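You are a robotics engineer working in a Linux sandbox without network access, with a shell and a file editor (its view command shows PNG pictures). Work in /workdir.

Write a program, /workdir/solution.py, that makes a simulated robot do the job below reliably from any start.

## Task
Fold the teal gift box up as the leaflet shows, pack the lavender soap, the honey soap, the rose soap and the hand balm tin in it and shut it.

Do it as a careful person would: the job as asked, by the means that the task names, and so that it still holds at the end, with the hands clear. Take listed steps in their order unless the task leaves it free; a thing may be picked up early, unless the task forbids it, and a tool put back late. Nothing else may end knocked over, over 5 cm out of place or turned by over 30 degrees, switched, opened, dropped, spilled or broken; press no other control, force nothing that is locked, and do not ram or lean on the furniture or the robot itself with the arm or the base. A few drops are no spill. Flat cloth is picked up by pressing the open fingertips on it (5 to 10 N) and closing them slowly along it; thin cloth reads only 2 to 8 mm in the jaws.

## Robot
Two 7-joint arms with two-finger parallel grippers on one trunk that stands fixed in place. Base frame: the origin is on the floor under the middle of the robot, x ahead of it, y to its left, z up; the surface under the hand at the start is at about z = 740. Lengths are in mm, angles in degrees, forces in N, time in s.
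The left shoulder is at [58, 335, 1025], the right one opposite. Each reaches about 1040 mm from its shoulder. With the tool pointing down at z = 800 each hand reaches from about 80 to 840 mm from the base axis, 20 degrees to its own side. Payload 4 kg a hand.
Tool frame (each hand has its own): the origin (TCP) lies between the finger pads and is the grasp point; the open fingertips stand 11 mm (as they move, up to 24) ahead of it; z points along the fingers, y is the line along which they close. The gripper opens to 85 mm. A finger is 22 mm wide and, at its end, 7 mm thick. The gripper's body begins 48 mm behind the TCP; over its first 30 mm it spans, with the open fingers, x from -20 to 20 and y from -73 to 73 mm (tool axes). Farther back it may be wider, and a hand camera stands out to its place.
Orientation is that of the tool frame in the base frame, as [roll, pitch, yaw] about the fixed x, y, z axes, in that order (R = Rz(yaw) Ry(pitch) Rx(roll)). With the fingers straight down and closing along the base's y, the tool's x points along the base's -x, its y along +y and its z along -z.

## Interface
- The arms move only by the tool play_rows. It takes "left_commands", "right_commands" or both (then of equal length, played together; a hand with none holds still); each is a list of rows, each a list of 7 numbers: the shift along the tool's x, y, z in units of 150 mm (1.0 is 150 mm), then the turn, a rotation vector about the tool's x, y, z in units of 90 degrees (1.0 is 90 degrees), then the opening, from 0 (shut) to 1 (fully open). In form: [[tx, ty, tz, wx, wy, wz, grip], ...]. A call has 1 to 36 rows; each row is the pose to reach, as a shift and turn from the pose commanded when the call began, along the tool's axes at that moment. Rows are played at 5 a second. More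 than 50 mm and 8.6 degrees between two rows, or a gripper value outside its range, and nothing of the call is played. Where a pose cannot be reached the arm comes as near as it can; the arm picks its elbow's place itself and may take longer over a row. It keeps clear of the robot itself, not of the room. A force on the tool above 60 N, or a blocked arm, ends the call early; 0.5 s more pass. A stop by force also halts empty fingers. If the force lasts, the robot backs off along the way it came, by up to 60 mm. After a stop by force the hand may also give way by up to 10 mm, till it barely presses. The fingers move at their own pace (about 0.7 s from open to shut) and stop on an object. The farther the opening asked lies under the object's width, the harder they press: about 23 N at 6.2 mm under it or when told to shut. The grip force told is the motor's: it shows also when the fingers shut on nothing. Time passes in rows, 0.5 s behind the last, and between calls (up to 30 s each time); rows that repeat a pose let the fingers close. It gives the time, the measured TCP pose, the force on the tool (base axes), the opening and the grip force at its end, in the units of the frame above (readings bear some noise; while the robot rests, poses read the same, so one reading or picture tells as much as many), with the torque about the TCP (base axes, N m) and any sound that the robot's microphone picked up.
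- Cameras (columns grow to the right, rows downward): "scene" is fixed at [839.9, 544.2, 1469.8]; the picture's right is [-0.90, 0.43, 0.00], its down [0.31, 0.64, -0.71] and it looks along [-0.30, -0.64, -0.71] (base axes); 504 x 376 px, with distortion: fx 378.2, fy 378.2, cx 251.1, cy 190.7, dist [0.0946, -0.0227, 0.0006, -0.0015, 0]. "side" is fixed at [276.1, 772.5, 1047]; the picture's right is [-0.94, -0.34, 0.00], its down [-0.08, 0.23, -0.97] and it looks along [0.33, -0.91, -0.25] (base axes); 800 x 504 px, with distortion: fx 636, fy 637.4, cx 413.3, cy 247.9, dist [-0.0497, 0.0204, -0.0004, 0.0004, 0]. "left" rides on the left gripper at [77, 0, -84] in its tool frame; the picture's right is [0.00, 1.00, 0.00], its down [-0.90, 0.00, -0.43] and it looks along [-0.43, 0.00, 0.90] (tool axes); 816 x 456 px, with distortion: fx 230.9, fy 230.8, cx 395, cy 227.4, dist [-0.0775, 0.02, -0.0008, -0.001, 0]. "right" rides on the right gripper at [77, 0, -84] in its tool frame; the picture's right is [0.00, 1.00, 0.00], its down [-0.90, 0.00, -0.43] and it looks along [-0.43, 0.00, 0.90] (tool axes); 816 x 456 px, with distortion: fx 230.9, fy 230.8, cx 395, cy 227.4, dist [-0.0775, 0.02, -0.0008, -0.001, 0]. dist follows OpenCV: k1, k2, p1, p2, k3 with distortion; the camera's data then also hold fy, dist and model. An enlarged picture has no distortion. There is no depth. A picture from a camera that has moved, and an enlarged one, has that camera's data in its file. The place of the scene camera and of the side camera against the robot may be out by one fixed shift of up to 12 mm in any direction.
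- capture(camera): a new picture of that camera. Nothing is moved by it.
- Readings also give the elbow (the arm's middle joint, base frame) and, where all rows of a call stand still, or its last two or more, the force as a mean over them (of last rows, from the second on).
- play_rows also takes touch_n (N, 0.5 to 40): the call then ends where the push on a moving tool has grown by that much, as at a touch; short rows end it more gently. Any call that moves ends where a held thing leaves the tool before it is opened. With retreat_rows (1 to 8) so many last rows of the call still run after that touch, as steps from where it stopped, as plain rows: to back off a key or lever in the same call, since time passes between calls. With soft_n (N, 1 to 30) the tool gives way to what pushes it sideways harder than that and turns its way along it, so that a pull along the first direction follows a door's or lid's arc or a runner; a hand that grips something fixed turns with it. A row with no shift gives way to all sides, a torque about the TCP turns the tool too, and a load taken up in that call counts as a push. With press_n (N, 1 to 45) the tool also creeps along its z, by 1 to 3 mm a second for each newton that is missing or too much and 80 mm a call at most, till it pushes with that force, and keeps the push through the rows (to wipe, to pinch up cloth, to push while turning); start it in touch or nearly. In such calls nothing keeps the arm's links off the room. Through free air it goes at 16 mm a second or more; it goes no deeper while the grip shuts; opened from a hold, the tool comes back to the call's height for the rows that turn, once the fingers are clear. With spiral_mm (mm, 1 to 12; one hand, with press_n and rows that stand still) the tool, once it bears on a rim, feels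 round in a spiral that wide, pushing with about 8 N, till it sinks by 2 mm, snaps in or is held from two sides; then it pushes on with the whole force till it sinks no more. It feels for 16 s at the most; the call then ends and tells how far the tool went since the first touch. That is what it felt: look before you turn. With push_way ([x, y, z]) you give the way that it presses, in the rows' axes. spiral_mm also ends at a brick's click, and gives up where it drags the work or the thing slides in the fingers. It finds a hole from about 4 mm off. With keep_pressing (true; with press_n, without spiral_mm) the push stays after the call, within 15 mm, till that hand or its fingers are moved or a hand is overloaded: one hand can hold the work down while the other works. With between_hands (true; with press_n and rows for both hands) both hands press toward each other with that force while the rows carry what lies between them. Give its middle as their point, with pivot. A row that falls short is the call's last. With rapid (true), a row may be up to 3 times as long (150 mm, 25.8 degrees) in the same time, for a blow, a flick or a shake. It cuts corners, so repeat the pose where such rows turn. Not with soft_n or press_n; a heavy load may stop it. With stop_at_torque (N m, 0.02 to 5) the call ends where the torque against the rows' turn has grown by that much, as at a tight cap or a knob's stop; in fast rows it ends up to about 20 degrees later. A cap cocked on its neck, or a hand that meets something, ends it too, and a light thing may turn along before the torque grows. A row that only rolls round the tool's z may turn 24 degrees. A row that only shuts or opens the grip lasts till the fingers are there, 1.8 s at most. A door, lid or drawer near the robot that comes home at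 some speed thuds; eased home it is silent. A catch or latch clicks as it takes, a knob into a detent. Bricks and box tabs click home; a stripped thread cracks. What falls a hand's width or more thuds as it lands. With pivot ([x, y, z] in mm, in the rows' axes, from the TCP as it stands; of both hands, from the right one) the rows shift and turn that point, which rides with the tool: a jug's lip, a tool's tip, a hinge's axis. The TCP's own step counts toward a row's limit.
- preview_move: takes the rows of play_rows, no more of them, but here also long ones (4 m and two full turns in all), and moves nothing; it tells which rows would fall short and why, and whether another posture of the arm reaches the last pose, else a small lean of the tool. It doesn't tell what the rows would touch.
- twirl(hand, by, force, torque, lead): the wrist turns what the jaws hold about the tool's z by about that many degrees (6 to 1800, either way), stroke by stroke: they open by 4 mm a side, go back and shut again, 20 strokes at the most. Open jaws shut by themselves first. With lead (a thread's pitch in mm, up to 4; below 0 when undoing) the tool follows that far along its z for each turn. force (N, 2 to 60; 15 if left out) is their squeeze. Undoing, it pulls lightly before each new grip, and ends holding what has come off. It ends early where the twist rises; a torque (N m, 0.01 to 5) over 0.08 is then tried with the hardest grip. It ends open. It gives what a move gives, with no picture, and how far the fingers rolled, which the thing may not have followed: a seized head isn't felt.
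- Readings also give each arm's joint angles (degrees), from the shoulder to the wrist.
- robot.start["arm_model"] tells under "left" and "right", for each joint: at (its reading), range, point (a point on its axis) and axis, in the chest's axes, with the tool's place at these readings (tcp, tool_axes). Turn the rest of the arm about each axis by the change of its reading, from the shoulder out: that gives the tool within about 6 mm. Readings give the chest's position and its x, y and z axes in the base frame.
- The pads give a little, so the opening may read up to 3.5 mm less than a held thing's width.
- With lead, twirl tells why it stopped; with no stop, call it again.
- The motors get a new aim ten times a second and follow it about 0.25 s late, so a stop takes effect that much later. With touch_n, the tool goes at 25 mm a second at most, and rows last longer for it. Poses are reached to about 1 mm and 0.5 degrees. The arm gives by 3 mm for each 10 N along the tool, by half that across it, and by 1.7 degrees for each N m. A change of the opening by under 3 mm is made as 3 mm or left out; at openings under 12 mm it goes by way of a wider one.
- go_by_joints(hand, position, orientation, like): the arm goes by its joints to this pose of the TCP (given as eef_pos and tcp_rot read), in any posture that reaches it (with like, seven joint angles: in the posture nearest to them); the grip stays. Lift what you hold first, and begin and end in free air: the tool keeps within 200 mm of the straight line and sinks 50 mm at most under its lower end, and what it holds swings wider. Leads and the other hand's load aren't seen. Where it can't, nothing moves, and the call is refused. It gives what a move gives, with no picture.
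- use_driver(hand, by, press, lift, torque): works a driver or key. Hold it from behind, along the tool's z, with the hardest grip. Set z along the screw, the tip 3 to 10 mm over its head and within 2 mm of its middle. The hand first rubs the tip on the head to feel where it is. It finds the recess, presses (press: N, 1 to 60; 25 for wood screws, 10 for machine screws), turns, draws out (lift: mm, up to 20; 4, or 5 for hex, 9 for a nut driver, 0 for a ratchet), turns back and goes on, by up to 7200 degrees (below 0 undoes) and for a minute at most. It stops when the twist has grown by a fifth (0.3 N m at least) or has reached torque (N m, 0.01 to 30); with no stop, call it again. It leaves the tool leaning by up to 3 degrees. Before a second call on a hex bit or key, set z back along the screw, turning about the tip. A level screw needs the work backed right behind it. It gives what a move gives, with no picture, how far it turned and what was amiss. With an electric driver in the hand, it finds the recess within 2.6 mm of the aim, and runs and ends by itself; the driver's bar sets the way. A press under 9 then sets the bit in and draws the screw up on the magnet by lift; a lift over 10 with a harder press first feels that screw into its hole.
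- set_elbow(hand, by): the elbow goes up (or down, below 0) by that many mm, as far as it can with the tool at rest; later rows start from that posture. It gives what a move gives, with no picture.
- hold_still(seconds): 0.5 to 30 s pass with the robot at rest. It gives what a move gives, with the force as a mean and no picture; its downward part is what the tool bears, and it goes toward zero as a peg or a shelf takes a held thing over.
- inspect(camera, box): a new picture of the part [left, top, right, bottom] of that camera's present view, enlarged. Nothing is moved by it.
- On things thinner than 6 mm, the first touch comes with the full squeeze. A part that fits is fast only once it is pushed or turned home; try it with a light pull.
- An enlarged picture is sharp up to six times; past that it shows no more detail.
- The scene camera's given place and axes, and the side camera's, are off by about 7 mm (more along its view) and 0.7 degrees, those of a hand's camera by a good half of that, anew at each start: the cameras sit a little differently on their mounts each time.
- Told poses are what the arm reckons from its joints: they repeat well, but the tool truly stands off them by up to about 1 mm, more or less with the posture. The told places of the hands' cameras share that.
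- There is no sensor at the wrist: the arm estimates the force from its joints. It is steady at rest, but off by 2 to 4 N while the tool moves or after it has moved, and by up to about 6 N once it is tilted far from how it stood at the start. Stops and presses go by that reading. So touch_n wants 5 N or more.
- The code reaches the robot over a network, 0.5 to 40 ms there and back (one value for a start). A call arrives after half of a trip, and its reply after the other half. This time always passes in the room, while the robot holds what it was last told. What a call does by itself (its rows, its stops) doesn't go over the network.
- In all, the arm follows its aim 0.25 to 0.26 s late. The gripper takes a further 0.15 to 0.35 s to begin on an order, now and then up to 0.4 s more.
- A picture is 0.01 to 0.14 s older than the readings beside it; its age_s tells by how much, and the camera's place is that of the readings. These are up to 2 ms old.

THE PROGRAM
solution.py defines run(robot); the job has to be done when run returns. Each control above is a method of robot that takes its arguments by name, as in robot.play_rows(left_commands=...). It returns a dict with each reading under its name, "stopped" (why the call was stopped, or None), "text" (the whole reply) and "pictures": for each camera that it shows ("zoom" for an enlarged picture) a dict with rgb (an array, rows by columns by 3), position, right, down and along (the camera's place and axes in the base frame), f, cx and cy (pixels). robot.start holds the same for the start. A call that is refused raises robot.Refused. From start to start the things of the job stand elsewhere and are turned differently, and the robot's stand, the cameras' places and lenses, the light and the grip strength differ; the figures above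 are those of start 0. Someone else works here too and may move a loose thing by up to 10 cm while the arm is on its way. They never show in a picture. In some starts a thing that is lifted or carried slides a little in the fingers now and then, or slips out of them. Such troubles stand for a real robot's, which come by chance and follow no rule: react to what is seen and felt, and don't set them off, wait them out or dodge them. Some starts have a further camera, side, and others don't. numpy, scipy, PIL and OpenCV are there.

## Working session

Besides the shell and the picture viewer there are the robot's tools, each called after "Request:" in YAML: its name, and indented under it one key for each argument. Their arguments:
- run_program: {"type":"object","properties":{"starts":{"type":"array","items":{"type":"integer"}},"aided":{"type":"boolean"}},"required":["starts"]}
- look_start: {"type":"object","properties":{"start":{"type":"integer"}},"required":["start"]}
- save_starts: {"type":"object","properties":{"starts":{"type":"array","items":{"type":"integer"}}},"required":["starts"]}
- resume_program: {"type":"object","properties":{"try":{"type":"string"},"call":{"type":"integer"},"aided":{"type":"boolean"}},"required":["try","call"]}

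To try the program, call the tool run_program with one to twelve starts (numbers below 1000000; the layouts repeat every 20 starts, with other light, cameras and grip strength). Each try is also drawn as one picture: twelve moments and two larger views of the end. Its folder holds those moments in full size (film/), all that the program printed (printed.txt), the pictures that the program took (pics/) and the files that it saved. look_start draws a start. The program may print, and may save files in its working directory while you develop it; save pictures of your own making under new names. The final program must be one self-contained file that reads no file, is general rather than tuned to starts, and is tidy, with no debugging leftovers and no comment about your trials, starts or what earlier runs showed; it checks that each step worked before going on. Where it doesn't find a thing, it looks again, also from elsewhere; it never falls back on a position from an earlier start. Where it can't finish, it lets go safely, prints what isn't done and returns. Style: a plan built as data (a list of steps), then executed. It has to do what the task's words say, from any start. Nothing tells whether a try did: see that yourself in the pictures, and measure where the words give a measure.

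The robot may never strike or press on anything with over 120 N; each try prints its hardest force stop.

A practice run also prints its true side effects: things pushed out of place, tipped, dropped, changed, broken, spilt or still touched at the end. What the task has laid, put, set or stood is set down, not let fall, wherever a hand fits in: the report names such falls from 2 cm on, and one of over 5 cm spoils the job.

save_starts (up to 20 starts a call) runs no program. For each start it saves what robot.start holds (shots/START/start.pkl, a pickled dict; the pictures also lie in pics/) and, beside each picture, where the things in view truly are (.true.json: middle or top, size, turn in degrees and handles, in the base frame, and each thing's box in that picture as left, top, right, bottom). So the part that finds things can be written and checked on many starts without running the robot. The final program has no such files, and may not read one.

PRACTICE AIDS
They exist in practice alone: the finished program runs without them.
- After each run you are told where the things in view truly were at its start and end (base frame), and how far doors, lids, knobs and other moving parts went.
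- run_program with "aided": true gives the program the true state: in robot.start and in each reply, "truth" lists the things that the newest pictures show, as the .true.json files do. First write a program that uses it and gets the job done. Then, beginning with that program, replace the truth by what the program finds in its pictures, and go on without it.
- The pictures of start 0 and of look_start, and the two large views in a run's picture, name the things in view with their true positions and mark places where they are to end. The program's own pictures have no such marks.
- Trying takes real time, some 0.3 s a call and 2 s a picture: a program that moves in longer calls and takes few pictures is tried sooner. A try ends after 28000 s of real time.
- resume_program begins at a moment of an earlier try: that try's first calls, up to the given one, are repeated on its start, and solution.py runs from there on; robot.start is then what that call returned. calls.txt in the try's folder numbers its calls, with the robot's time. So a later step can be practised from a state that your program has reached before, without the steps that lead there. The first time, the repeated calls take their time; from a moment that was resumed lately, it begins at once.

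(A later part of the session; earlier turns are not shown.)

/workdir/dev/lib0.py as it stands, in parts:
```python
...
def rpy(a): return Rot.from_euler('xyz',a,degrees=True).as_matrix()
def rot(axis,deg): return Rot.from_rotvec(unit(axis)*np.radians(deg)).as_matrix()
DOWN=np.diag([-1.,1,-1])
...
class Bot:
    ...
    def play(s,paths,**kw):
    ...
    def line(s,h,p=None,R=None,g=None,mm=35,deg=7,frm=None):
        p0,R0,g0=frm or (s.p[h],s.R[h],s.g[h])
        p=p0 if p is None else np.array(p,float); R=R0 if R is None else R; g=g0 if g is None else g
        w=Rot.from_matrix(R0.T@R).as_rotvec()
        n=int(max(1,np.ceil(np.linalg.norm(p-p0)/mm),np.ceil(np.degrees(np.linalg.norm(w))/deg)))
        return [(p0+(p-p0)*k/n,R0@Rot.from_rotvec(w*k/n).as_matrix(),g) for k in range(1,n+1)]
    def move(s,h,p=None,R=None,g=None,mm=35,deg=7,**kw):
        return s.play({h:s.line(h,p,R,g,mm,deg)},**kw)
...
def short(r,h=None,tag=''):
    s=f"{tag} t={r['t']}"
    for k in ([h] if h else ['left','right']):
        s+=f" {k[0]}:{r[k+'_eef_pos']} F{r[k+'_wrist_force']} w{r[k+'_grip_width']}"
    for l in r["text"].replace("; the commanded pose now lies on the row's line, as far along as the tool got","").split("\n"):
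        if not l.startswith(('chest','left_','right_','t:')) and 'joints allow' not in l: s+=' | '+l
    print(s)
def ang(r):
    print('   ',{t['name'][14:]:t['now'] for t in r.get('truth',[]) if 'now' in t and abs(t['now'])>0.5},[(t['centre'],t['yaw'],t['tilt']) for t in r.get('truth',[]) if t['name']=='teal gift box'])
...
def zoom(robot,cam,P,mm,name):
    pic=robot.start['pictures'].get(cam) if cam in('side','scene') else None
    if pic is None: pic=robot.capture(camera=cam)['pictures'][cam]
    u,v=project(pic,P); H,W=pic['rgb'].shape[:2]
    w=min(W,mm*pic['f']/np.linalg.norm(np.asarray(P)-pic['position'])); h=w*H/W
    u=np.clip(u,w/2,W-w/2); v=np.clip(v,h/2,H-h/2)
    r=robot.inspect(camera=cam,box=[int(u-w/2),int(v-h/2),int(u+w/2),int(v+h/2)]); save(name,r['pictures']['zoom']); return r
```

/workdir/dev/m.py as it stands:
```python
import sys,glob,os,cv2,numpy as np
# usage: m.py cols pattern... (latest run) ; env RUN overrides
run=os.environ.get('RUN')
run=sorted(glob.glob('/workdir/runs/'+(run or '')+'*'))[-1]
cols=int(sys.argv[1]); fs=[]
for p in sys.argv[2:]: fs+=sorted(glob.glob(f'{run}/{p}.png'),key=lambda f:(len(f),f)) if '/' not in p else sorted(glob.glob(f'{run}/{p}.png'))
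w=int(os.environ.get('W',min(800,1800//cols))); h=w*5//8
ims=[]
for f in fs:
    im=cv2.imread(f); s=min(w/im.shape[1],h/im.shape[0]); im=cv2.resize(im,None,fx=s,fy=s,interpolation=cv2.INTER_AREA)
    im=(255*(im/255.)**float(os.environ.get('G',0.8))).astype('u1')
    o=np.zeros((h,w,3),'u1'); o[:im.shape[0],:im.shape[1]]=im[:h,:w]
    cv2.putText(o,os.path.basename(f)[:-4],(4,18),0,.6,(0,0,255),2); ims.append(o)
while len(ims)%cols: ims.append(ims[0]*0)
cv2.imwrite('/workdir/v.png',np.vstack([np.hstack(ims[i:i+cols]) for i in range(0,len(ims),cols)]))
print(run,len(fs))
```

View /workdir/v.png

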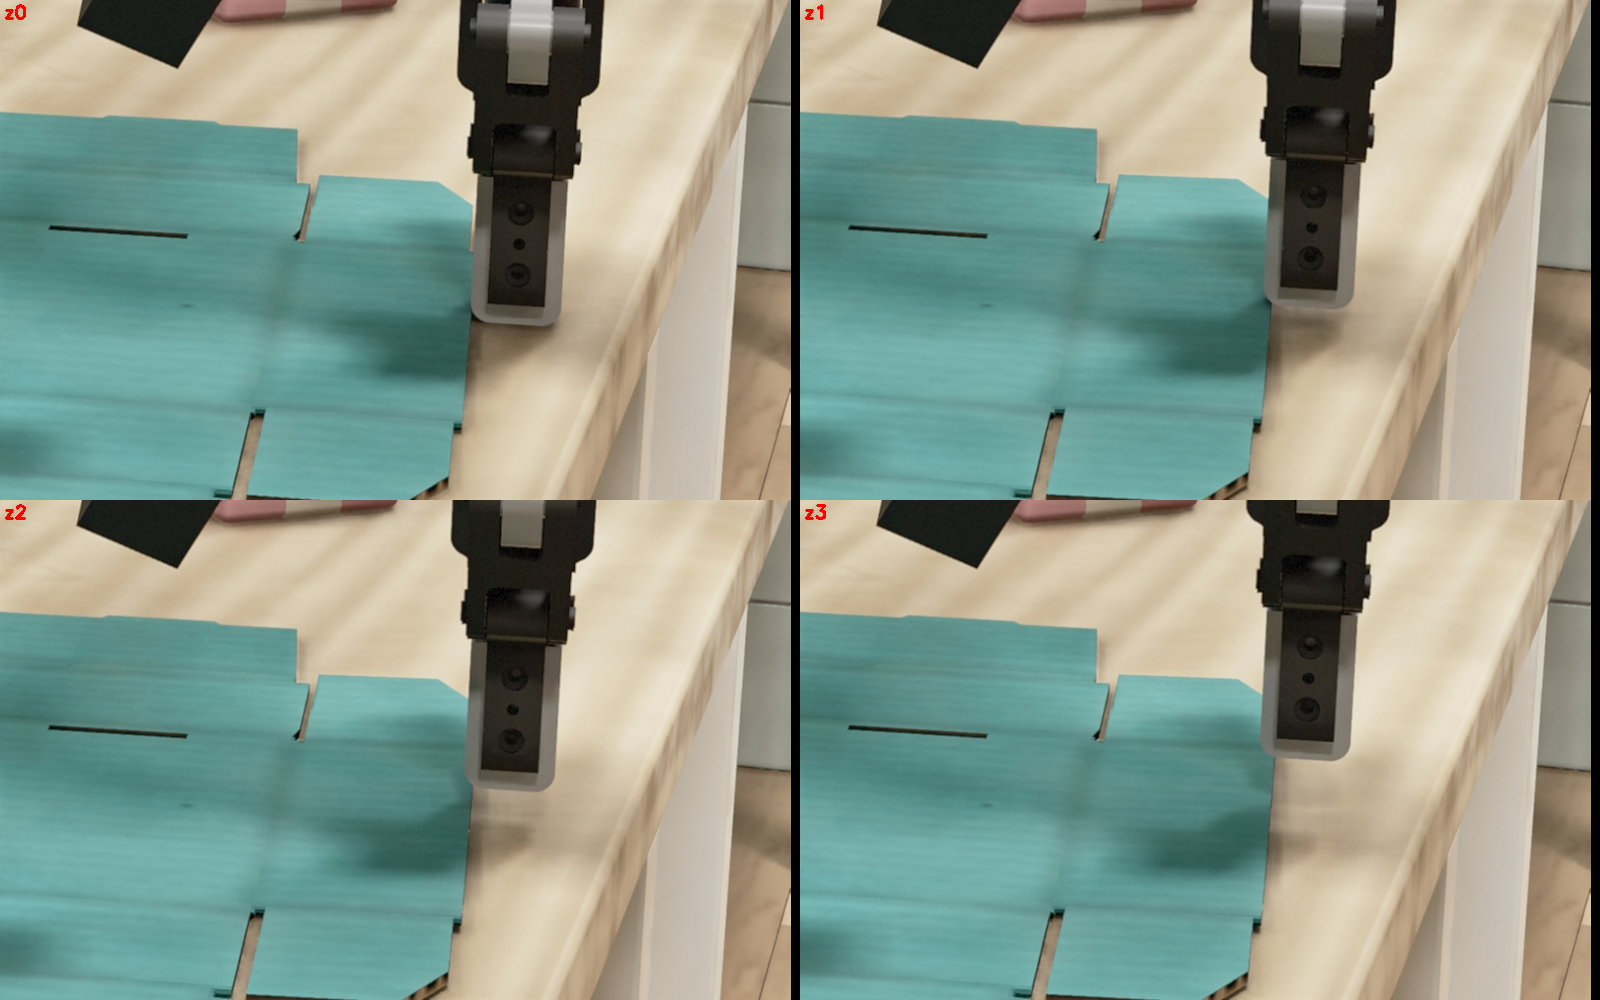

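```bash
cd /workdir; cat dev/lib0.py > solution.py; cat >> solution.py <<'EOF'

def run(robot):
    b=Bot(robot)
    c=np.array([562,-71,740.]); B=rot(Z,7.9)
    W=lambda *p: c+B@np.array(p,float)
    Rr=B@DOWN
    def sync(h):
        b.p[h]=np.array(b.last[h+'_eef_pos']); b.R[h]=rpy(b.last[h+'_tcp_rot'])
    r=b.move('left',W(0,60,120),rot(B[:,0],-25)@B@DOWN,0); short(r,'left')
    r=b.move('left',W(0,60,40)); short(r,'left')
    r=b.move('left',W(0,60,15),mm=2,touch_n=6); short(r,'left')
    r=b.play({'left':b.line('left')*8},press_n=25,push_way=[float(x) for x in b.R['left'].T@[0,0,-1]],keep_pressing=True); short(r,'left')
    r=b.move('right',W(-170,-60,150),Rr,0); short(r,'right')
    r=b.move('right',W(-170,-20,35),Rr,0); short(r,'right')
    r=b.move('right',W(-170,-20,24.4),mm=3); short(r,'right')
    r=b.move('right',W(-150,-20,24.4),mm=1,touch_n=5); short(r)
    p0=b.p['right'].copy()
    print(B.T@(p0-c))
    way=[float(x) for x in b.R['right'].T@B[:,0]]
    r=b.play({'right':b.line('right')*4},press_n=12,push_way=way); short(r)
    r=zoom(robot,'side',W(-130,-30,20),200,'z0'); ang(r)
    k=1
    for dz in (4,4,8,8,8):
        r=b.move('right',b.p['right']+[0,0,dz],mm=1.5,press_n=12,push_way=way); short(r)
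        r=zoom(robot,'side',W(-130,-30,20),200,'z%d'%k); ang(r); k+=1
EOF
```

```text
(no output)
```

Request:
run_program:
  starts: [0]
  aided: true

```text
start 0: the program ran to its end; ended at 26 s after 20 calls; force stops 0; side effects: gift box is still touched; picture: runs/007_start0/film.png
truly, at the start (base frame, mm): teal gift box middle [562.0, -71.0, 741.0], turned 8.0 degrees; lavender soap middle [534.0, 323.0, 750.0], turned 78.0 degrees; teal gift box inside top [561.0, -69.0, 743.0], turned 8.0 degrees; honey soap middle [711.0, 193.0, 750.0], turned 38.0 degrees; rose soap middle [530.0, -406.0, 750.0], turned -140.0 degrees; hand balm tin middle [633.0, -309.0, 749.0], turned 16.0 degrees; teal gift box lid flap middle [525.0, 184.0, 741.0], turned to 0.0 degrees (shut 90.0, open 0.0); teal gift box lid middle [537.0, 104.0, 741.0], turned to -0.0 degrees (shut 90.0, open 0.0); teal gift box left lid wing middle [423.0, 90.0, 741.0], turned to 0.0 degrees (shut 90.0, open 0.0); teal gift box right lid wing middle [650.0, 123.0, 741.0], turned to 0.0 degrees (shut 90.0, open 0.0); teal gift box back wall middle [549.0, 19.0, 741.0], turned to -0.0 degrees (shut 90.0, open 0.0); teal gift box left back ear middle [425.0, 1.0, 741.0], turned to 0.0 degrees (shut 90.0, open 0.0); teal gift box left front ear middle [450.0, -180.0, 741.0], turned to -0.0 degrees (shut 90.0, open 0.0); teal gift box right back ear middle [673.0, 36.0, 741.0], turned to 0.0 degrees (shut 90.0, open 0.0); teal gift box inner wall middle [582.0, -214.0, 741.0], turned to -0.0 degrees (shut 90.0, open 0.0); teal gift box wall top middle [578.0, -188.0, 741.0], turned to -0.0 degrees (shut 90.0, open 0.0)
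truly, at the end (base frame, mm): teal gift box middle [570.0, -72.0, 741.0], turned 9.0 degrees; lavender soap middle [534.0, 323.0, 750.0], turned 78.0 degrees; teal gift box inside top [569.0, -70.0, 743.0], turned 9.0 degrees; honey soap middle [711.0, 193.0, 750.0], turned 38.0 degrees; rose soap middle [530.0, -406.0, 750.0], turned -140.0 degrees; hand balm tin middle [633.0, -309.0, 749.0], turned 16.0 degrees; teal gift box back wall middle [556.0, 18.0, 742.0], turned to 0.0 degrees (shut 90.0, open 0.0); teal gift box left side middle [446.0, -91.0, 744.0], turned to 5.5 degrees (shut 90.0, open 0.0); teal gift box left front ear middle [460.0, -183.0, 744.0], turned to 0.0 degrees (shut 90.0, open 0.0); teal gift box lid middle [542.0, 102.0, 742.0], turned to -0.0 degrees (shut 90.0, open 0.0); teal gift box left back ear middle [432.0, -2.0, 744.0], turned to 0.1 degrees (shut 90.0, open 0.0); teal gift box right back ear middle [680.0, 37.0, 742.0], turned to 0.0 degrees (shut 90.0, open 0.0); teal gift box right side middle [694.0, -52.0, 742.0], turned to 0.0 degrees (shut 90.0, open 0.0); teal gift box front wall middle [584.0, -161.0, 742.0], turned to 0.0 degrees (shut 90.0, open 0.0); teal gift box wall top middle [588.0, -189.0, 742.0], turned to 0.0 degrees (shut 90.0, open 0.0); teal gift box right lid wing middle [655.0, 123.0, 742.0], turned to 0.0 degrees (shut 90.0, open 0.0)
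truly, parts that move: teal gift box lid flap turns from 90 (shut) to 0 (open) degrees: 0 at the start, 0 to 0 on the way, 0 at the end; teal gift box lid turns from 90 (shut) to 0 (open) degrees: -0 at the start, -0 to -0 on the way, -0 at the end; teal gift box left lid wing turns from 90 (shut) to 0 (open) degrees: 0 at the start, 0 to 0 on the way, 0 at the end; teal gift box right lid wing turns from 90 (shut) to 0 (open) degrees: 0 at the start, 0 to 0 on the way, 0 at the end; teal gift box back wall turns from 90 (shut) to 0 (open) degrees: -0 at the start, -0 to -0 on the way, 0 at the end; teal gift box left back ear turns from 90 (shut) to 0 (open) degrees: 0 at the start, 0 to 0.1 on the way, 0.1 at the end; teal gift box left front ear turns from 90 (shut) to 0 (open) degrees: -0 at the start, -0 to -0 on the way, 0 at the end; teal gift box right back ear turns from 90 (shut) to 0 (open) degrees: 0 at the start, 0 to 0 on the way, 0 at the end
 t=2.2 l:[553.5, -12.4, 859.6] F[-1.7, 0.0, 0.8] w0.0
 t=3.3 l:[553.7, -12.4, 780.0] F[1.8, 0.6, 0.6] w0.0
 t=5.8 l:[554.3, -12.1, 766.6] F[0.0, 0.1, 0.8] w0.0 | stopped in row 10 (left hand): the force on the tool changed by as much as was asked
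 t=7.9 l:[554.4, -12.4, 765.2] F[-6.4, 5.8, 24.2] w0.0
 t=10.6 r:[401.7, -154.2, 890.5] F[-0.9, 0.0, 1.2] w0.0
 t=11.9 r:[396.1, -114.6, 775.3] F[1.2, -1.3, 1.2] w0.0
 t=13.2 r:[396.7, -114.8, 764.9] F[0.5, -1.0, 2.8] w0.0
 t=16.7 l:[555.3, -13.1, 765.1] F[-5.4, 4.1, 24.9] w0.0 r:[407.1, -113.5, 765.0] F[0.2, -1.5, 1.2] w0.0 | stopped in row 15 (right hand): the force on the tool changed by as much as was asked
[-159.27130906  -20.80649201   25.        ]
 t=18.0 l:[557.5, -13.5, 765.1] F[-1.7, 3.7, 23.2] w0.0 r:[410.3, -114.0, 764.5] F[-8.7, -5.0, 4.5] w0.0
    {} [([566.0, -72.0, 741.0], 8.0, 0)]
 t=19.2 l:[559.1, -13.2, 765.3] F[-0.5, 3.2, 23.8] w0.0 r:[412.1, -114.4, 766.2] F[-9.5, -5.8, 1.2] w0.0
    {'left side': 2.2} [([568.0, -72.0, 741.0], 9.0, 0)]
 t=20.4 l:[560.0, -13.1, 765.3] F[0.5, 2.6, 23.6] w0.0 r:[413.9, -114.5, 770.8] F[-9.4, -5.3, 0.6] w0.0
    {'left side': 7.5} [([569.0, -72.0, 741.0], 9.0, 0)]
 t=22.1 l:[560.5, -13.1, 765.3] F[1.5, 2.9, 24.7] w0.0 r:[416.1, -114.2, 778.3] F[-9.2, -5.9, -0.9] w0.0
    {'left side': 16.4} [([569.0, -72.0, 741.0], 9.0, 0)]
 t=23.8 l:[560.8, -13.1, 765.3] F[1.6, 2.7, 24.6] w0.0 r:[424.8, -110.6, 789.1] F[0.1, -1.8, 0.0] w0.0
    {'left side': 5.5} [([570.0, -72.0, 741.0], 9.0, 0)]
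 t=25.6 l:[560.7, -13.2, 765.3] F[1.6, 2.8, 24.9] w0.0 r:[455.5, -107.3, 796.6] F[0.6, -0.5, 1.0] w0.0
    {'left side': 5.5} [([570.0, -72.0, 741.0], 9.0, 0)]
```

```bash
cd /workdir; cat $(ls -d runs/* | tail -1)/printed.txt;  G=0.6 python3 dev/m.py 3 'z[0-9]'
```

```text
 t=2.2 l:[553.5, -12.4, 859.6] F[-1.7, 0.0, 0.8] w0.0
 t=3.3 l:[553.7, -12.4, 780.0] F[1.8, 0.6, 0.6] w0.0
 t=5.8 l:[554.3, -12.1, 766.6] F[0.0, 0.1, 0.8] w0.0 | stopped in row 10 (left hand): the force on the tool changed by as much as was asked
 t=7.9 l:[554.4, -12.4, 765.2] F[-6.4, 5.8, 24.2] w0.0
 t=10.6 r:[401.7, -154.2, 890.5] F[-0.9, 0.0, 1.2] w0.0
 t=11.9 r:[396.1, -114.6, 775.3] F[1.2, -1.3, 1.2] w0.0
 t=13.2 r:[396.7, -114.8, 764.9] F[0.5, -1.0, 2.8] w0.0
 t=16.7 l:[555.3, -13.1, 765.1] F[-5.4, 4.1, 24.9] w0.0 r:[407.1, -113.5, 765.0] F[0.2, -1.5, 1.2] w0.0 | stopped in row 15 (right hand): the force on the tool changed by as much as was asked
[-159.27130906  -20.80649201   25.        ]
 t=18.0 l:[557.5, -13.5, 765.1] F[-1.7, 3.7, 23.2] w0.0 r:[410.3, -114.0, 764.5] F[-8.7, -5.0, 4.5] w0.0
    {} [([566.0, -72.0, 741.0], 8.0, 0)]
 t=19.2 l:[559.1, -13.2, 765.3] F[-0.5, 3.2, 23.8] w0.0 r:[412.1, -114.4, 766.2] F[-9.5, -5.8, 1.2] w0.0
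    {'left side': 2.2} [([568.0, -72.0, 741.0], 9.0, 0)]
 t=20.4 l:[560.0, -13.1, 765.3] F[0.5, 2.6, 23.6] w0.0 r:[413.9, -114.5, 770.8] F[-9.4, -5.3, 0.6] w0.0
    {'left side': 7.5} [([569.0, -72.0, 741.0], 9.0, 0)]
 t=22.1 l:[560.5, -13.1, 765.3] F[1.5, 2.9, 24.7] w0.0 r:[416.1, -114.2, 778.3] F[-9.2, -5.9, -0.9] w0.0
    {'left side': 16.4} [([569.0, -72.0, 741.0], 9.0, 0)]
 t=23.8 l:[560.8, -13.1, 765.3] F[1.6, 2.7, 24.6] w0.0 r:[424.8, -110.6, 789.1] F[0.1, -1.8, 0.0] w0.0
    {'left side': 5.5} [([570.0, -72.0, 741.0], 9.0, 0)]
 t=25.6 l:[560.7, -13.2, 765.3] F[1.6, 2.8, 24.9] w0.0 r:[455.5, -107.3, 796.6] F[0.6, -0.5, 1.0] w0.0
    {'left side': 5.5} [([570.0, -72.0, 741.0], 9.0, 0)]
/workdir/runs/007_start0 6
```

View /workdir/v.png

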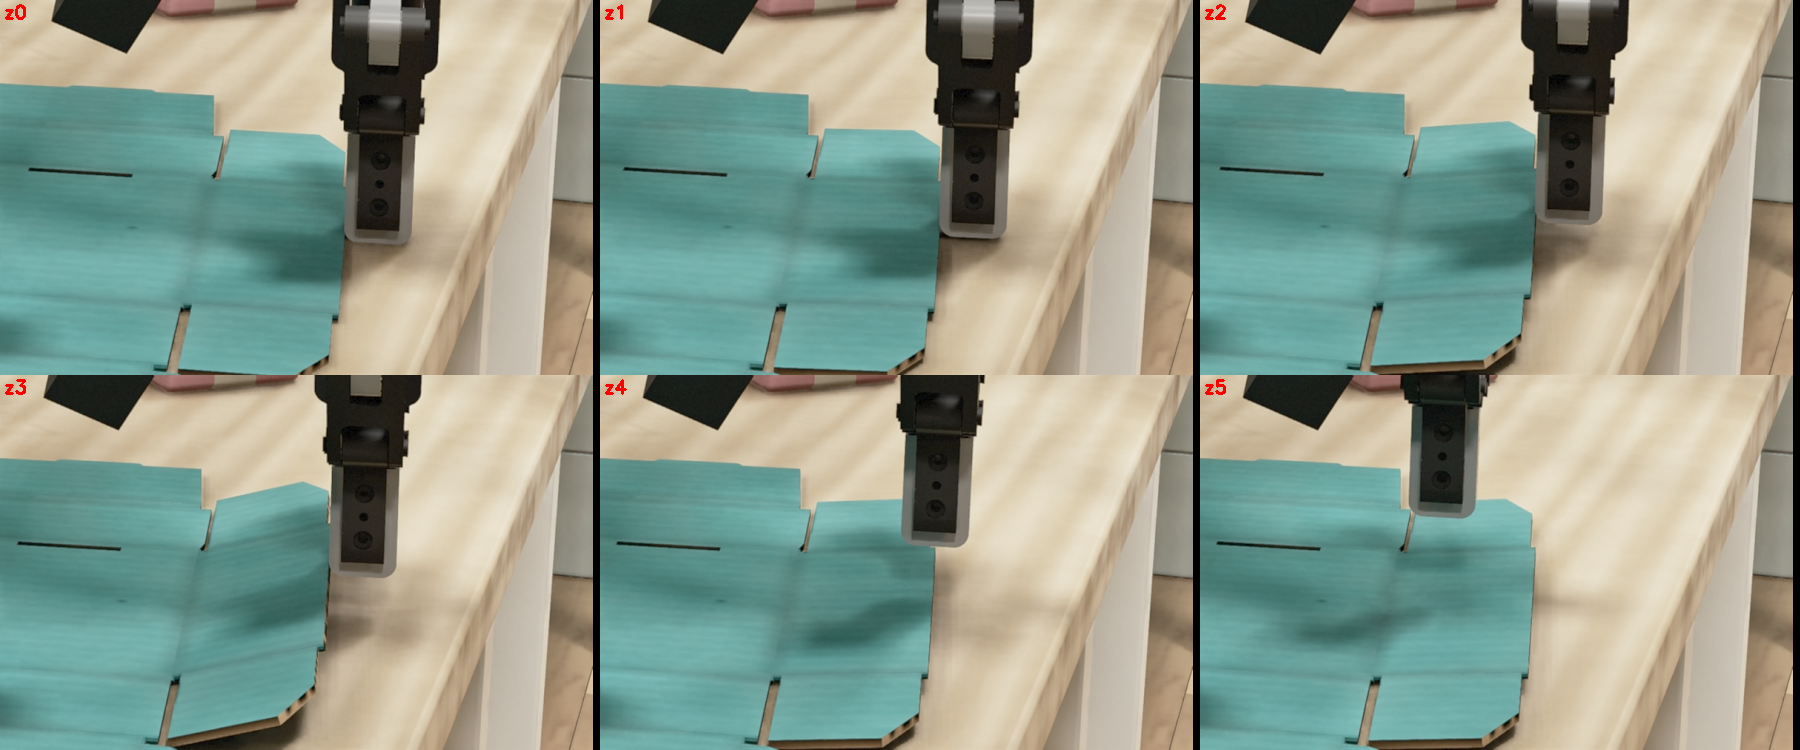

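```bash
cd /workdir; cat dev/lib0.py > solution.py; cat >> solution.py <<'EOF'

def run(robot):
    b=Bot(robot)
    c=np.array([562,-71,740.]); B=rot(Z,7.9)
    W=lambda *p: c+B@np.array(p,float)
    Rr=B@rot(Z,-90)@DOWN
    r=b.move('left',W(0,60,120),rot(B[:,0],-30)@B@DOWN,0); short(r,'left')
    r=b.move('left',W(0,60,40)); short(r,'left')
    r=b.move('left',W(0,60,15),mm=2,touch_n=6); short(r,'left')
    r=b.move('left',b.p['left']+[0,0,-6],mm=2); short(r,'left')
    r=b.move('right',W(-170,-60,150),Rr,0); short(r,'right')
    r=b.move('right',W(-165,-30,35),Rr,0); short(r,'right')
    r=b.move('right',W(-165,-30,24.4),mm=3); short(r,'right')
    r=b.move('right',W(-150,-30,24.4),mm=1,touch_n=5); short(r)
    p0=b.p['right'].copy()
    print(B.T@(p0-c))
    way=[float(x) for x in b.R['right'].T@B[:,0]]
    r=b.play({'right':b.line('right')*2},press_n=10,push_way=way); short(r)
    r=zoom(robot,'side',W(-130,-30,20),200,'z0'); ang(r)
    k=1
    for dz in (8,8,8):
        r=b.move('right',b.p['right']+[0,0,dz],mm=2,press_n=8,push_way=way); short(r)
        r=zoom(robot,'side',W(-130,-30,20),200,'z%d'%k); ang(r); k+=1
    b.p['right']=np.array(r['right_eef_pos']) if 'right_eef_pos' in r else np.array(b.last['right_eef_pos'])
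    r=b.move('right',W(-170,-30,50),mm=4); short(r)
    r=zoom(robot,'side',W(-130,-30,20),200,'z%d'%k); ang(r); k+=1
    r=b.move('right',W(-175,-30,30),B@DOWN); short(r)
    for x,z in ((-150,5),(-140,12),(-125,20),(-113,25),(-102,25),(-92,22),(-82,16)):
        r=b.move('right',W(x,-30,24.4+z),mm=3); short(r)
        r=zoom(robot,'side',W(-130,-30,20),200,'z%d'%k); ang(r); k+=1
        r=b.move('right',W(x-40,-30,24.4+z),mm=8); short(r)
        r=zoom(robot,'side',W(-130,-30,20),200,'z%d'%k); ang(r); k+=1
    for i in range(3):
        robot.hold_still(seconds=20)
        r=zoom(robot,'side',W(-130,-30,20),200,'z%d'%k); ang(r); k+=1
EOF
```

```text
(no output)
```

Request:
run_program:
  starts: [0]
  aided: true

```text
start 0: the program ran to its end; ended at 128 s after 53 calls; force stops 0; side effects: gift box is still touched; picture: runs/008_start0/film.png
truly, at the start (base frame, mm): teal gift box middle [562.0, -71.0, 741.0], turned 8.0 degrees; lavender soap middle [534.0, 323.0, 750.0], turned 78.0 degrees; teal gift box inside top [561.0, -69.0, 743.0], turned 8.0 degrees; honey soap middle [711.0, 193.0, 750.0], turned 38.0 degrees; rose soap middle [530.0, -406.0, 750.0], turned -140.0 degrees; hand balm tin middle [633.0, -309.0, 749.0], turned 16.0 degrees; teal gift box lid flap middle [525.0, 184.0, 741.0], turned to 0.0 degrees (shut 90.0, open 0.0); teal gift box lid middle [537.0, 104.0, 741.0], turned to -0.0 degrees (shut 90.0, open 0.0); teal gift box left lid wing middle [423.0, 90.0, 741.0], turned to 0.0 degrees (shut 90.0, open 0.0); teal gift box right lid wing middle [650.0, 123.0, 741.0], turned to 0.0 degrees (shut 90.0, open 0.0); teal gift box back wall middle [549.0, 19.0, 741.0], turned to -0.0 degrees (shut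 90.0, open 0.0); teal gift box left back ear middle [425.0, 1.0, 741.0], turned to 0.0 degrees (shut 90.0, open 0.0); teal gift box left front ear middle [450.0, -180.0, 741.0], turned to -0.0 degrees (shut 90.0, open 0.0); teal gift box right back ear middle [673.0, 36.0, 741.0], turned to 0.0 degrees (shut 90.0, open 0.0); teal gift box inner wall middle [582.0, -214.0, 741.0], turned to -0.0 degrees (shut 90.0, open 0.0); teal gift box wall top middle [578.0, -188.0, 741.0], turned to -0.0 degrees (shut 90.0, open 0.0)
truly, at the end (base frame, mm): teal gift box middle [562.0, -71.0, 741.0], turned 8.0 degrees; lavender soap middle [534.0, 323.0, 750.0], turned 78.0 degrees; teal gift box inside top [562.0, -69.0, 743.0], turned 8.0 degrees; honey soap middle [711.0, 193.0, 750.0], turned 38.0 degrees; rose soap middle [530.0, -406.0, 750.0], turned -140.0 degrees; hand balm tin middle [633.0, -309.0, 749.0], turned 16.0 degrees; teal gift box back wall middle [550.0, 19.0, 741.0], turned to 0.0 degrees (shut 90.0, open 0.0); teal gift box left side middle [438.0, -89.0, 741.0], turned to 0.0 degrees (shut 90.0, open 0.0); teal gift box left front ear middle [451.0, -180.0, 742.0], turned to 0.0 degrees (shut 90.0, open 0.0); teal gift box lid middle [537.0, 103.0, 741.0], turned to -0.0 degrees (shut 90.0, open 0.0); teal gift box left back ear middle [425.0, 0.0, 742.0], turned to 0.0 degrees (shut 90.0, open 0.0); teal gift box right back ear middle [674.0, 36.0, 741.0], turned to 0.0 degrees (shut 90.0, open 0.0); teal gift box right side middle [687.0, -53.0, 741.0], turned to 0.0 degrees (shut 90.0, open 0.0); teal gift box front wall middle [575.0, -161.0, 741.0], turned to -0.0 degrees (shut 90.0, open 0.0); teal gift box wall top middle [579.0, -188.0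, 741.0], turned to -0.0 degrees (shut 90.0, open 0.0); teal gift box left lid wing middle [423.0, 90.0, 741.0], turned to 0.0 degrees (shut 90.0, open 0.0)
truly, parts that move: teal gift box lid flap turns from 90 (shut) to 0 (open) degrees: 0 at the start, 0 to 0 on the way, 0 at the end; teal gift box lid turns from 90 (shut) to 0 (open) degrees: -0 at the start, -0 to -0 on the way, -0 at the end; teal gift box left lid wing turns from 90 (shut) to 0 (open) degrees: 0 at the start, 0 to 0 on the way, 0 at the end; teal gift box right lid wing turns from 90 (shut) to 0 (open) degrees: 0 at the start, 0 to 0 on the way, 0 at the end; teal gift box back wall turns from 90 (shut) to 0 (open) degrees: -0 at the start, -0 to -0 on the way, 0 at the end; teal gift box left back ear turns from 90 (shut) to 0 (open) degrees: 0 at the start, 0 to 0 on the way, 0 at the end; teal gift box left front ear turns from 90 (shut) to 0 (open) degrees: -0 at the start, -0 to -0 on the way, 0 at the end; teal gift box right back ear turns from 90 (shut) to 0 (open) degrees: 0 at the start, 0 to 0 on the way, 0 at the end
0 r:[444.5, -118.0, 788.3] F[0.1, -0.9, 0.6] w0.0
    {} [([563.0, -71.0, 741.0], 8.0, 0)]
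 t=24.2 l:[554.2, -12.3, 765.8] F[-0.4, -0.7, 2.6] w0.0 r:[397.3, -124.2, 789.9] F[0.1, -1.6, 0.8] w0.0
    {} [([563.0, -71.0, 741.0], 8.0, 0)]
 t=27.4 l:[554.2, -12.3, 765.8] F[-0.6, -0.8, 2.7] w0.0 r:[393.0, -125.1, 769.9] F[-0.5, -2.6, 1.0] w0.0
 t=29.7 l:[554.2, -12.3, 765.8] F[-0.3, -0.8, 2.6] w0.0 r:[417.5, -120.9, 770.2] F[-0.4, -1.2, 0.7] w0.0
    {} [([563.0, -71.0, 741.0], 8.0, 0)]
 t=31.4 l:[554.2, -12.3, 765.8] F[-0.5, -0.6, 2.5] w0.0 r:[377.5, -126.7, 770.1] F[0.3, -1.6, 1.7] w0.0
    {} [([563.0, -71.0, 741.0], 8.0, 0)]
 t=35.4 l:[554.2, -12.3, 765.8] F[-0.7, -0.6, 2.5] w0.0 r:[426.6, -119.7, 776.4] F[-0.9, -0.8, 1.3] w0.0
    {} [([563.0, -71.0, 741.0], 8.0, 0)]
 t=37.1 l:[554.2, -12.3, 765.8] F[-0.6, -0.7, 2.6] w0.0 r:[387.8, -125.9, 776.7] F[0.1, 0.2, 0.7] w0.0
    {} [([563.0, -71.0, 741.0], 8.0, 0)]
 t=41.5 l:[554.2, -12.3, 765.8] F[-0.7, -0.6, 2.6] w0.0 r:[441.9, -117.3, 784.6] F[-0.5, -0.9, 0.3] w0.0
    {} [([562.0, -71.0, 741.0], 8.0, 0)]
 t=43.2 l:[554.2, -12.3, 765.8] F[-0.6, -0.8, 2.6] w0.0 r:[402.5, -123.9, 785.0] F[0.2, -1.3, 1.5] w0.0
    {} [([562.0, -71.0, 741.0], 8.0, 0)]
 t=47.4 l:[554.2, -12.3, 765.8] F[-0.7, -0.7, 2.7] w0.0 r:[453.4, -116.1, 790.0] F[-0.3, -0.9, 1.0] w0.0
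    {} [([562.0, -71.0, 741.0], 8.0, 0)]
 t=49.1 l:[554.2, -12.3, 765.8] F[-0.8, -0.6, 2.9] w0.0 r:[413.6, -121.8, 789.8] F[0.5, 0.2, 1.8] w0.0
    {} [([562.0, -71.0, 741.0], 8.0, 0)]
 t=53.3 l:[554.2, -12.3, 765.8] F[-0.7, -0.6, 2.9] w0.0 r:[464.7, -114.2, 789.9] F[-1.0, -1.0, 1.3] w0.0
    {} [([562.0, -71.0, 741.0], 8.0, 0)]
 t=55.0 l:[554.2, -12.3, 765.8] F[-0.8, -0.5, 2.7] w0.0 r:[425.0, -120.3, 789.7] F[-0.3, -0.9, 0.9] w0.0
    {} [([562.0, -71.0, 741.0], 8.0, 0)]
 t=59.0 l:[554.2, -12.3, 765.8] F[-0.7, -0.7, 2.5] w0.0 r:[474.5, -113.5, 786.7] F[-1.8, -1.1, 1.6] w0.0
    {} [([562.0, -71.0, 741.0], 8.0, 0)]
 t=60.5 l:[554.2, -12.3, 765.8] F[-0.8, -0.6, 2.8] w0.0 r:[435.0, -118.7, 786.5] F[0.2, -0.6, 1.0] w0.0
    {} [([562.0, -71.0, 741.0], 8.0, 0)]
 t=64.5 l:[554.2, -12.3, 765.8] F[-0.7, -0.7, 2.6] w0.0 r:[484.9, -111.6, 780.3] F[-0.8, -0.8, 0.9] w0.0
    {} [([562.0, -71.0, 741.0], 8.0, 0)]
 t=66.2 l:[554.2, -12.3, 765.8] F[-0.8, -0.7, 2.9] w0.0 r:[444.9, -117.2, 780.9] F[0.2, -1.2, 0.9] w0.0
    {} [([562.0, -71.0, 741.0], 8.0, 0)]
    {} [([562.0, -71.0, 741.0], 8.0, 0)]
    {} [([562.0, -71.0, 741.0], 8.0, 0)]
    {} [([562.0, -71.0, 741.0], 8.0, 0)]
```

```bash
cd /workdir; head -30 $(ls -d runs/* | tail -1)/printed.txt;  G=0.6 python3 dev/m.py 4 'z[0-9]' 'z1[0-9]'
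```

```text
 t=2.3 l:[554.2, -11.8, 859.4] F[-1.3, 0.0, 0.5] w0.0
 t=3.5 l:[553.7, -12.1, 779.3] F[1.7, 1.5, 0.2] w0.0
 t=6.1 l:[553.8, -11.9, 766.0] F[-1.0, -0.8, 1.4] w0.0 | stopped in row 10 (left hand): the force on the tool changed by as much as was asked
 t=7.2 l:[553.8, -12.0, 765.1] F[-3.6, 1.5, 10.0] w0.0
 t=10.1 r:[401.7, -154.1, 889.4] F[0.2, -1.1, 2.3] w0.0
 t=11.6 r:[402.3, -123.9, 775.2] F[-1.7, -1.8, 0.9] w0.0
 t=12.9 r:[401.8, -123.6, 764.4] F[-0.4, -0.6, 1.7] w0.0
 t=16.4 l:[554.1, -12.4, 765.8] F[-0.8, -0.3, 2.4] w0.0 r:[414.2, -121.3, 766.8] F[-0.9, -2.2, 4.4] w0.0 | stopped in row 15 (right hand): the force on the tool changed by as much as was asked
[-153.31075933  -29.5083221    26.8       ]
 t=17.3 l:[554.2, -12.3, 765.9] F[-0.6, -0.6, 2.4] w0.0 r:[418.2, -121.2, 767.0] F[-3.9, -1.7, 7.6] w0.0
    {} [([563.0, -71.0, 741.0], 8.0, 0)]
 t=18.6 l:[554.2, -12.3, 765.8] F[-0.4, -0.7, 2.6] w0.0 r:[426.1, -120.3, 772.7] F[-1.3, -1.6, 0.6] w0.0
    {} [([563.0, -71.0, 741.0], 8.0, 0)]
 t=19.9 l:[554.2, -12.3, 765.8] F[-0.3, -0.7, 2.6] w0.0 r:[433.2, -119.7, 780.4] F[-1.0, -1.4, 0.7] w0.0
    {} [([563.0, -71.0, 741.0], 8.0, 0)]
 t=21.3 l:[554.2, -12.3, 765.8] F[-0.3, -0.8, 2.8] w0.0 r:[444.5, -118.0, 788.3] F[0.1, -0.9, 0.6] w0.0
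    {} [([563.0, -71.0, 741.0], 8.0, 0)]
 t=24.2 l:[554.2, -12.3, 765.8] F[-0.4, -0.7, 2.6] w0.0 r:[397.3, -124.2, 789.9] F[0.1, -1.6, 0.8] w0.0
    {} [([563.0, -71.0, 741.0], 8.0, 0)]
 t=27.4 l:[554.2, -12.3, 765.8] F[-0.6, -0.8, 2.7] w0.0 r:[393.0, -125.1, 769.9] F[-0.5, -2.6, 1.0] w0.0
 t=29.7 l:[554.2, -12.3, 765.8] F[-0.3, -0.8, 2.6] w0.0 r:[417.5, -120.9, 770.2] F[-0.4, -1.2, 0.7] w0.0
    {} [([563.0, -71.0, 741.0], 8.0, 0)]
 t=31.4 l:[554.2, -12.3, 765.8] F[-0.5, -0.6, 2.5] w0.0 r:[377.5, -126.7, 770.1] F[0.3, -1.6, 1.7] w0.0
    {} [([563.0, -71.0, 741.0], 8.0, 0)]
 t=35.4 l:[554.2, -12.3, 765.8] F[-0.7, -0.6, 2.5] w0.0 r:[426.6, -119.7, 776.4] F[-0.9, -0.8, 1.3] w0.0
    {} [([563.0, -71.0, 741.0], 8.0, 0)]
 t=37.1 l:[554.2, -12.3, 765.8] F[-0.6, -0.7, 2.6] w0.0 r:[387.8, -125.9, 776.7] F[0.1, 0.2, 0.7] w0.0
    {} [([563.0, -71.0, 741.0], 8.0, 0)]
 t=41.5 l:[554.2, -12.3, 765.8] F[-0.7, -0.6, 2.6] w0.0 r:[441.9, -117.3, 784.6] F[-0.5, -0.9, 0.3] w0.0
    {} [([562.0, -71.0, 741.0], 8.0, 0)]
/workdir/runs/008_start0 20
```

View /workdir/v.png

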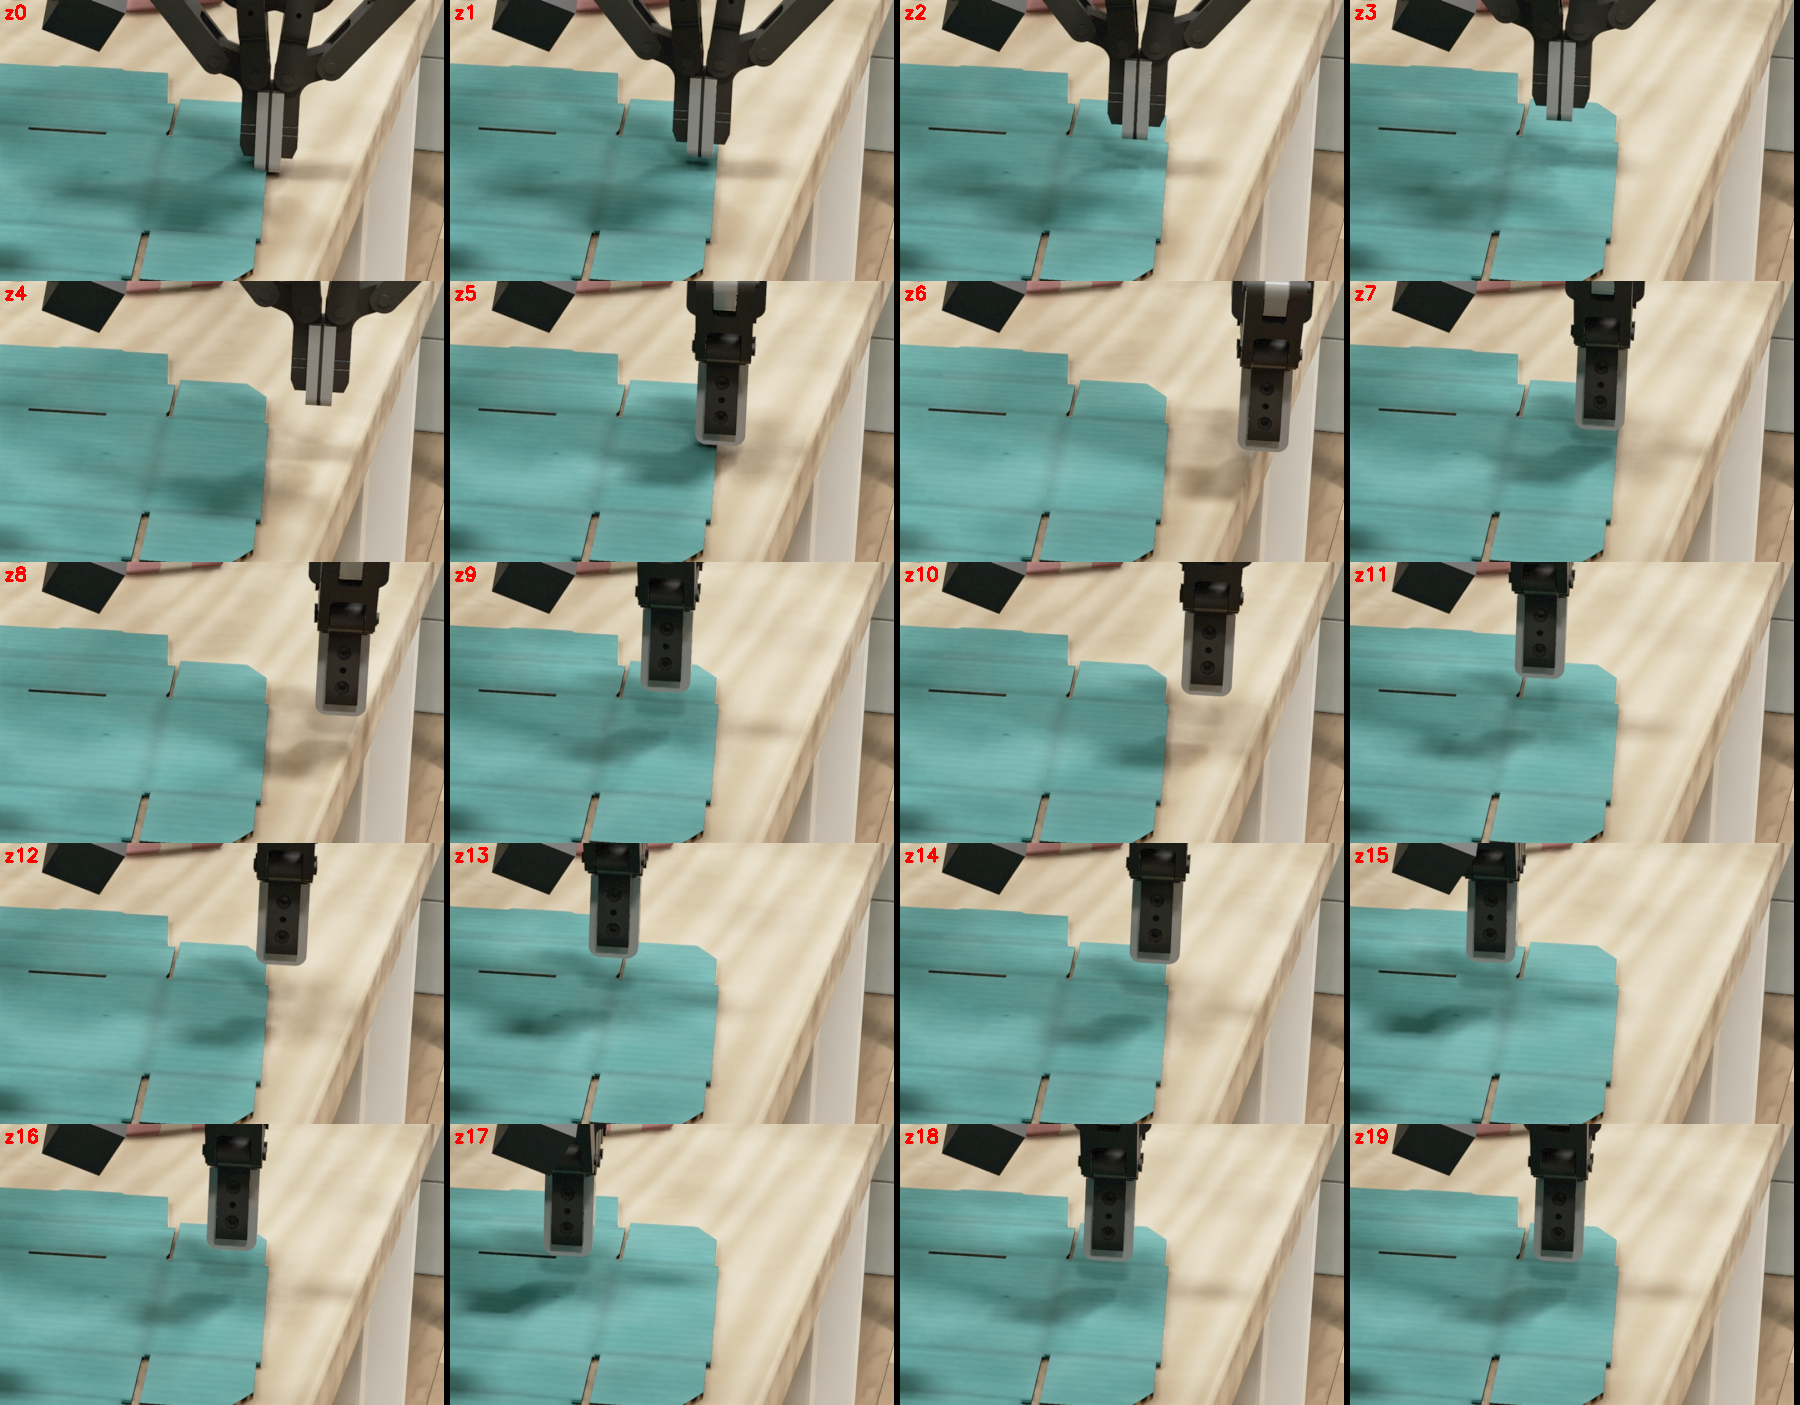

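```bash
cd /workdir; cat dev/lib0.py > solution.py; cat >> solution.py <<'EOF'

def run(robot):
    b=Bot(robot)
    P=np.array([440,-300,740.])
    b.move('right',P+[0,0,120],DOWN,0)
    def probe(R,g,tag,z0=34):
        b.move('right',P+[0,0,z0+25],R,g); b.move('right',P+[0,0,z0],mm=8)
        f0=np.array(b.last['right_wrist_force'])
        r=b.move('right',P+[0,0,z0-25],mm=1,touch_n=5)
        s=f"{tag}: {r['right_eef_pos'][2]-740:.1f} F{r['right_wrist_force'][2]-f0[2]:.1f}"
        for k in range(2):
            r=b.move('right',b.p['right']+[0,0,-2]); s+=f" | {r['right_eef_pos'][2]-740:.1f} F{r['right_wrist_force'][2]-f0[2]:.1f}"
        print(s,r['right_tcp_rot'])
        b.move('right',P+[0,0,z0+25])
    for a in (0,5,10,20,30,45): probe(rot([1,0,0],a)@DOWN,0,f'about x (outer face) {a}')
    for a in (5,10,20,30,45): probe(rot(Z,90)@rot([0,1,0],-a)@DOWN,0,f'about y (side) {a}')
    for g in (10,20,30,40,50,60,70,80,85): probe(DOWN,g,f'open {g}',32)
EOF
```

```text
(no output)
```

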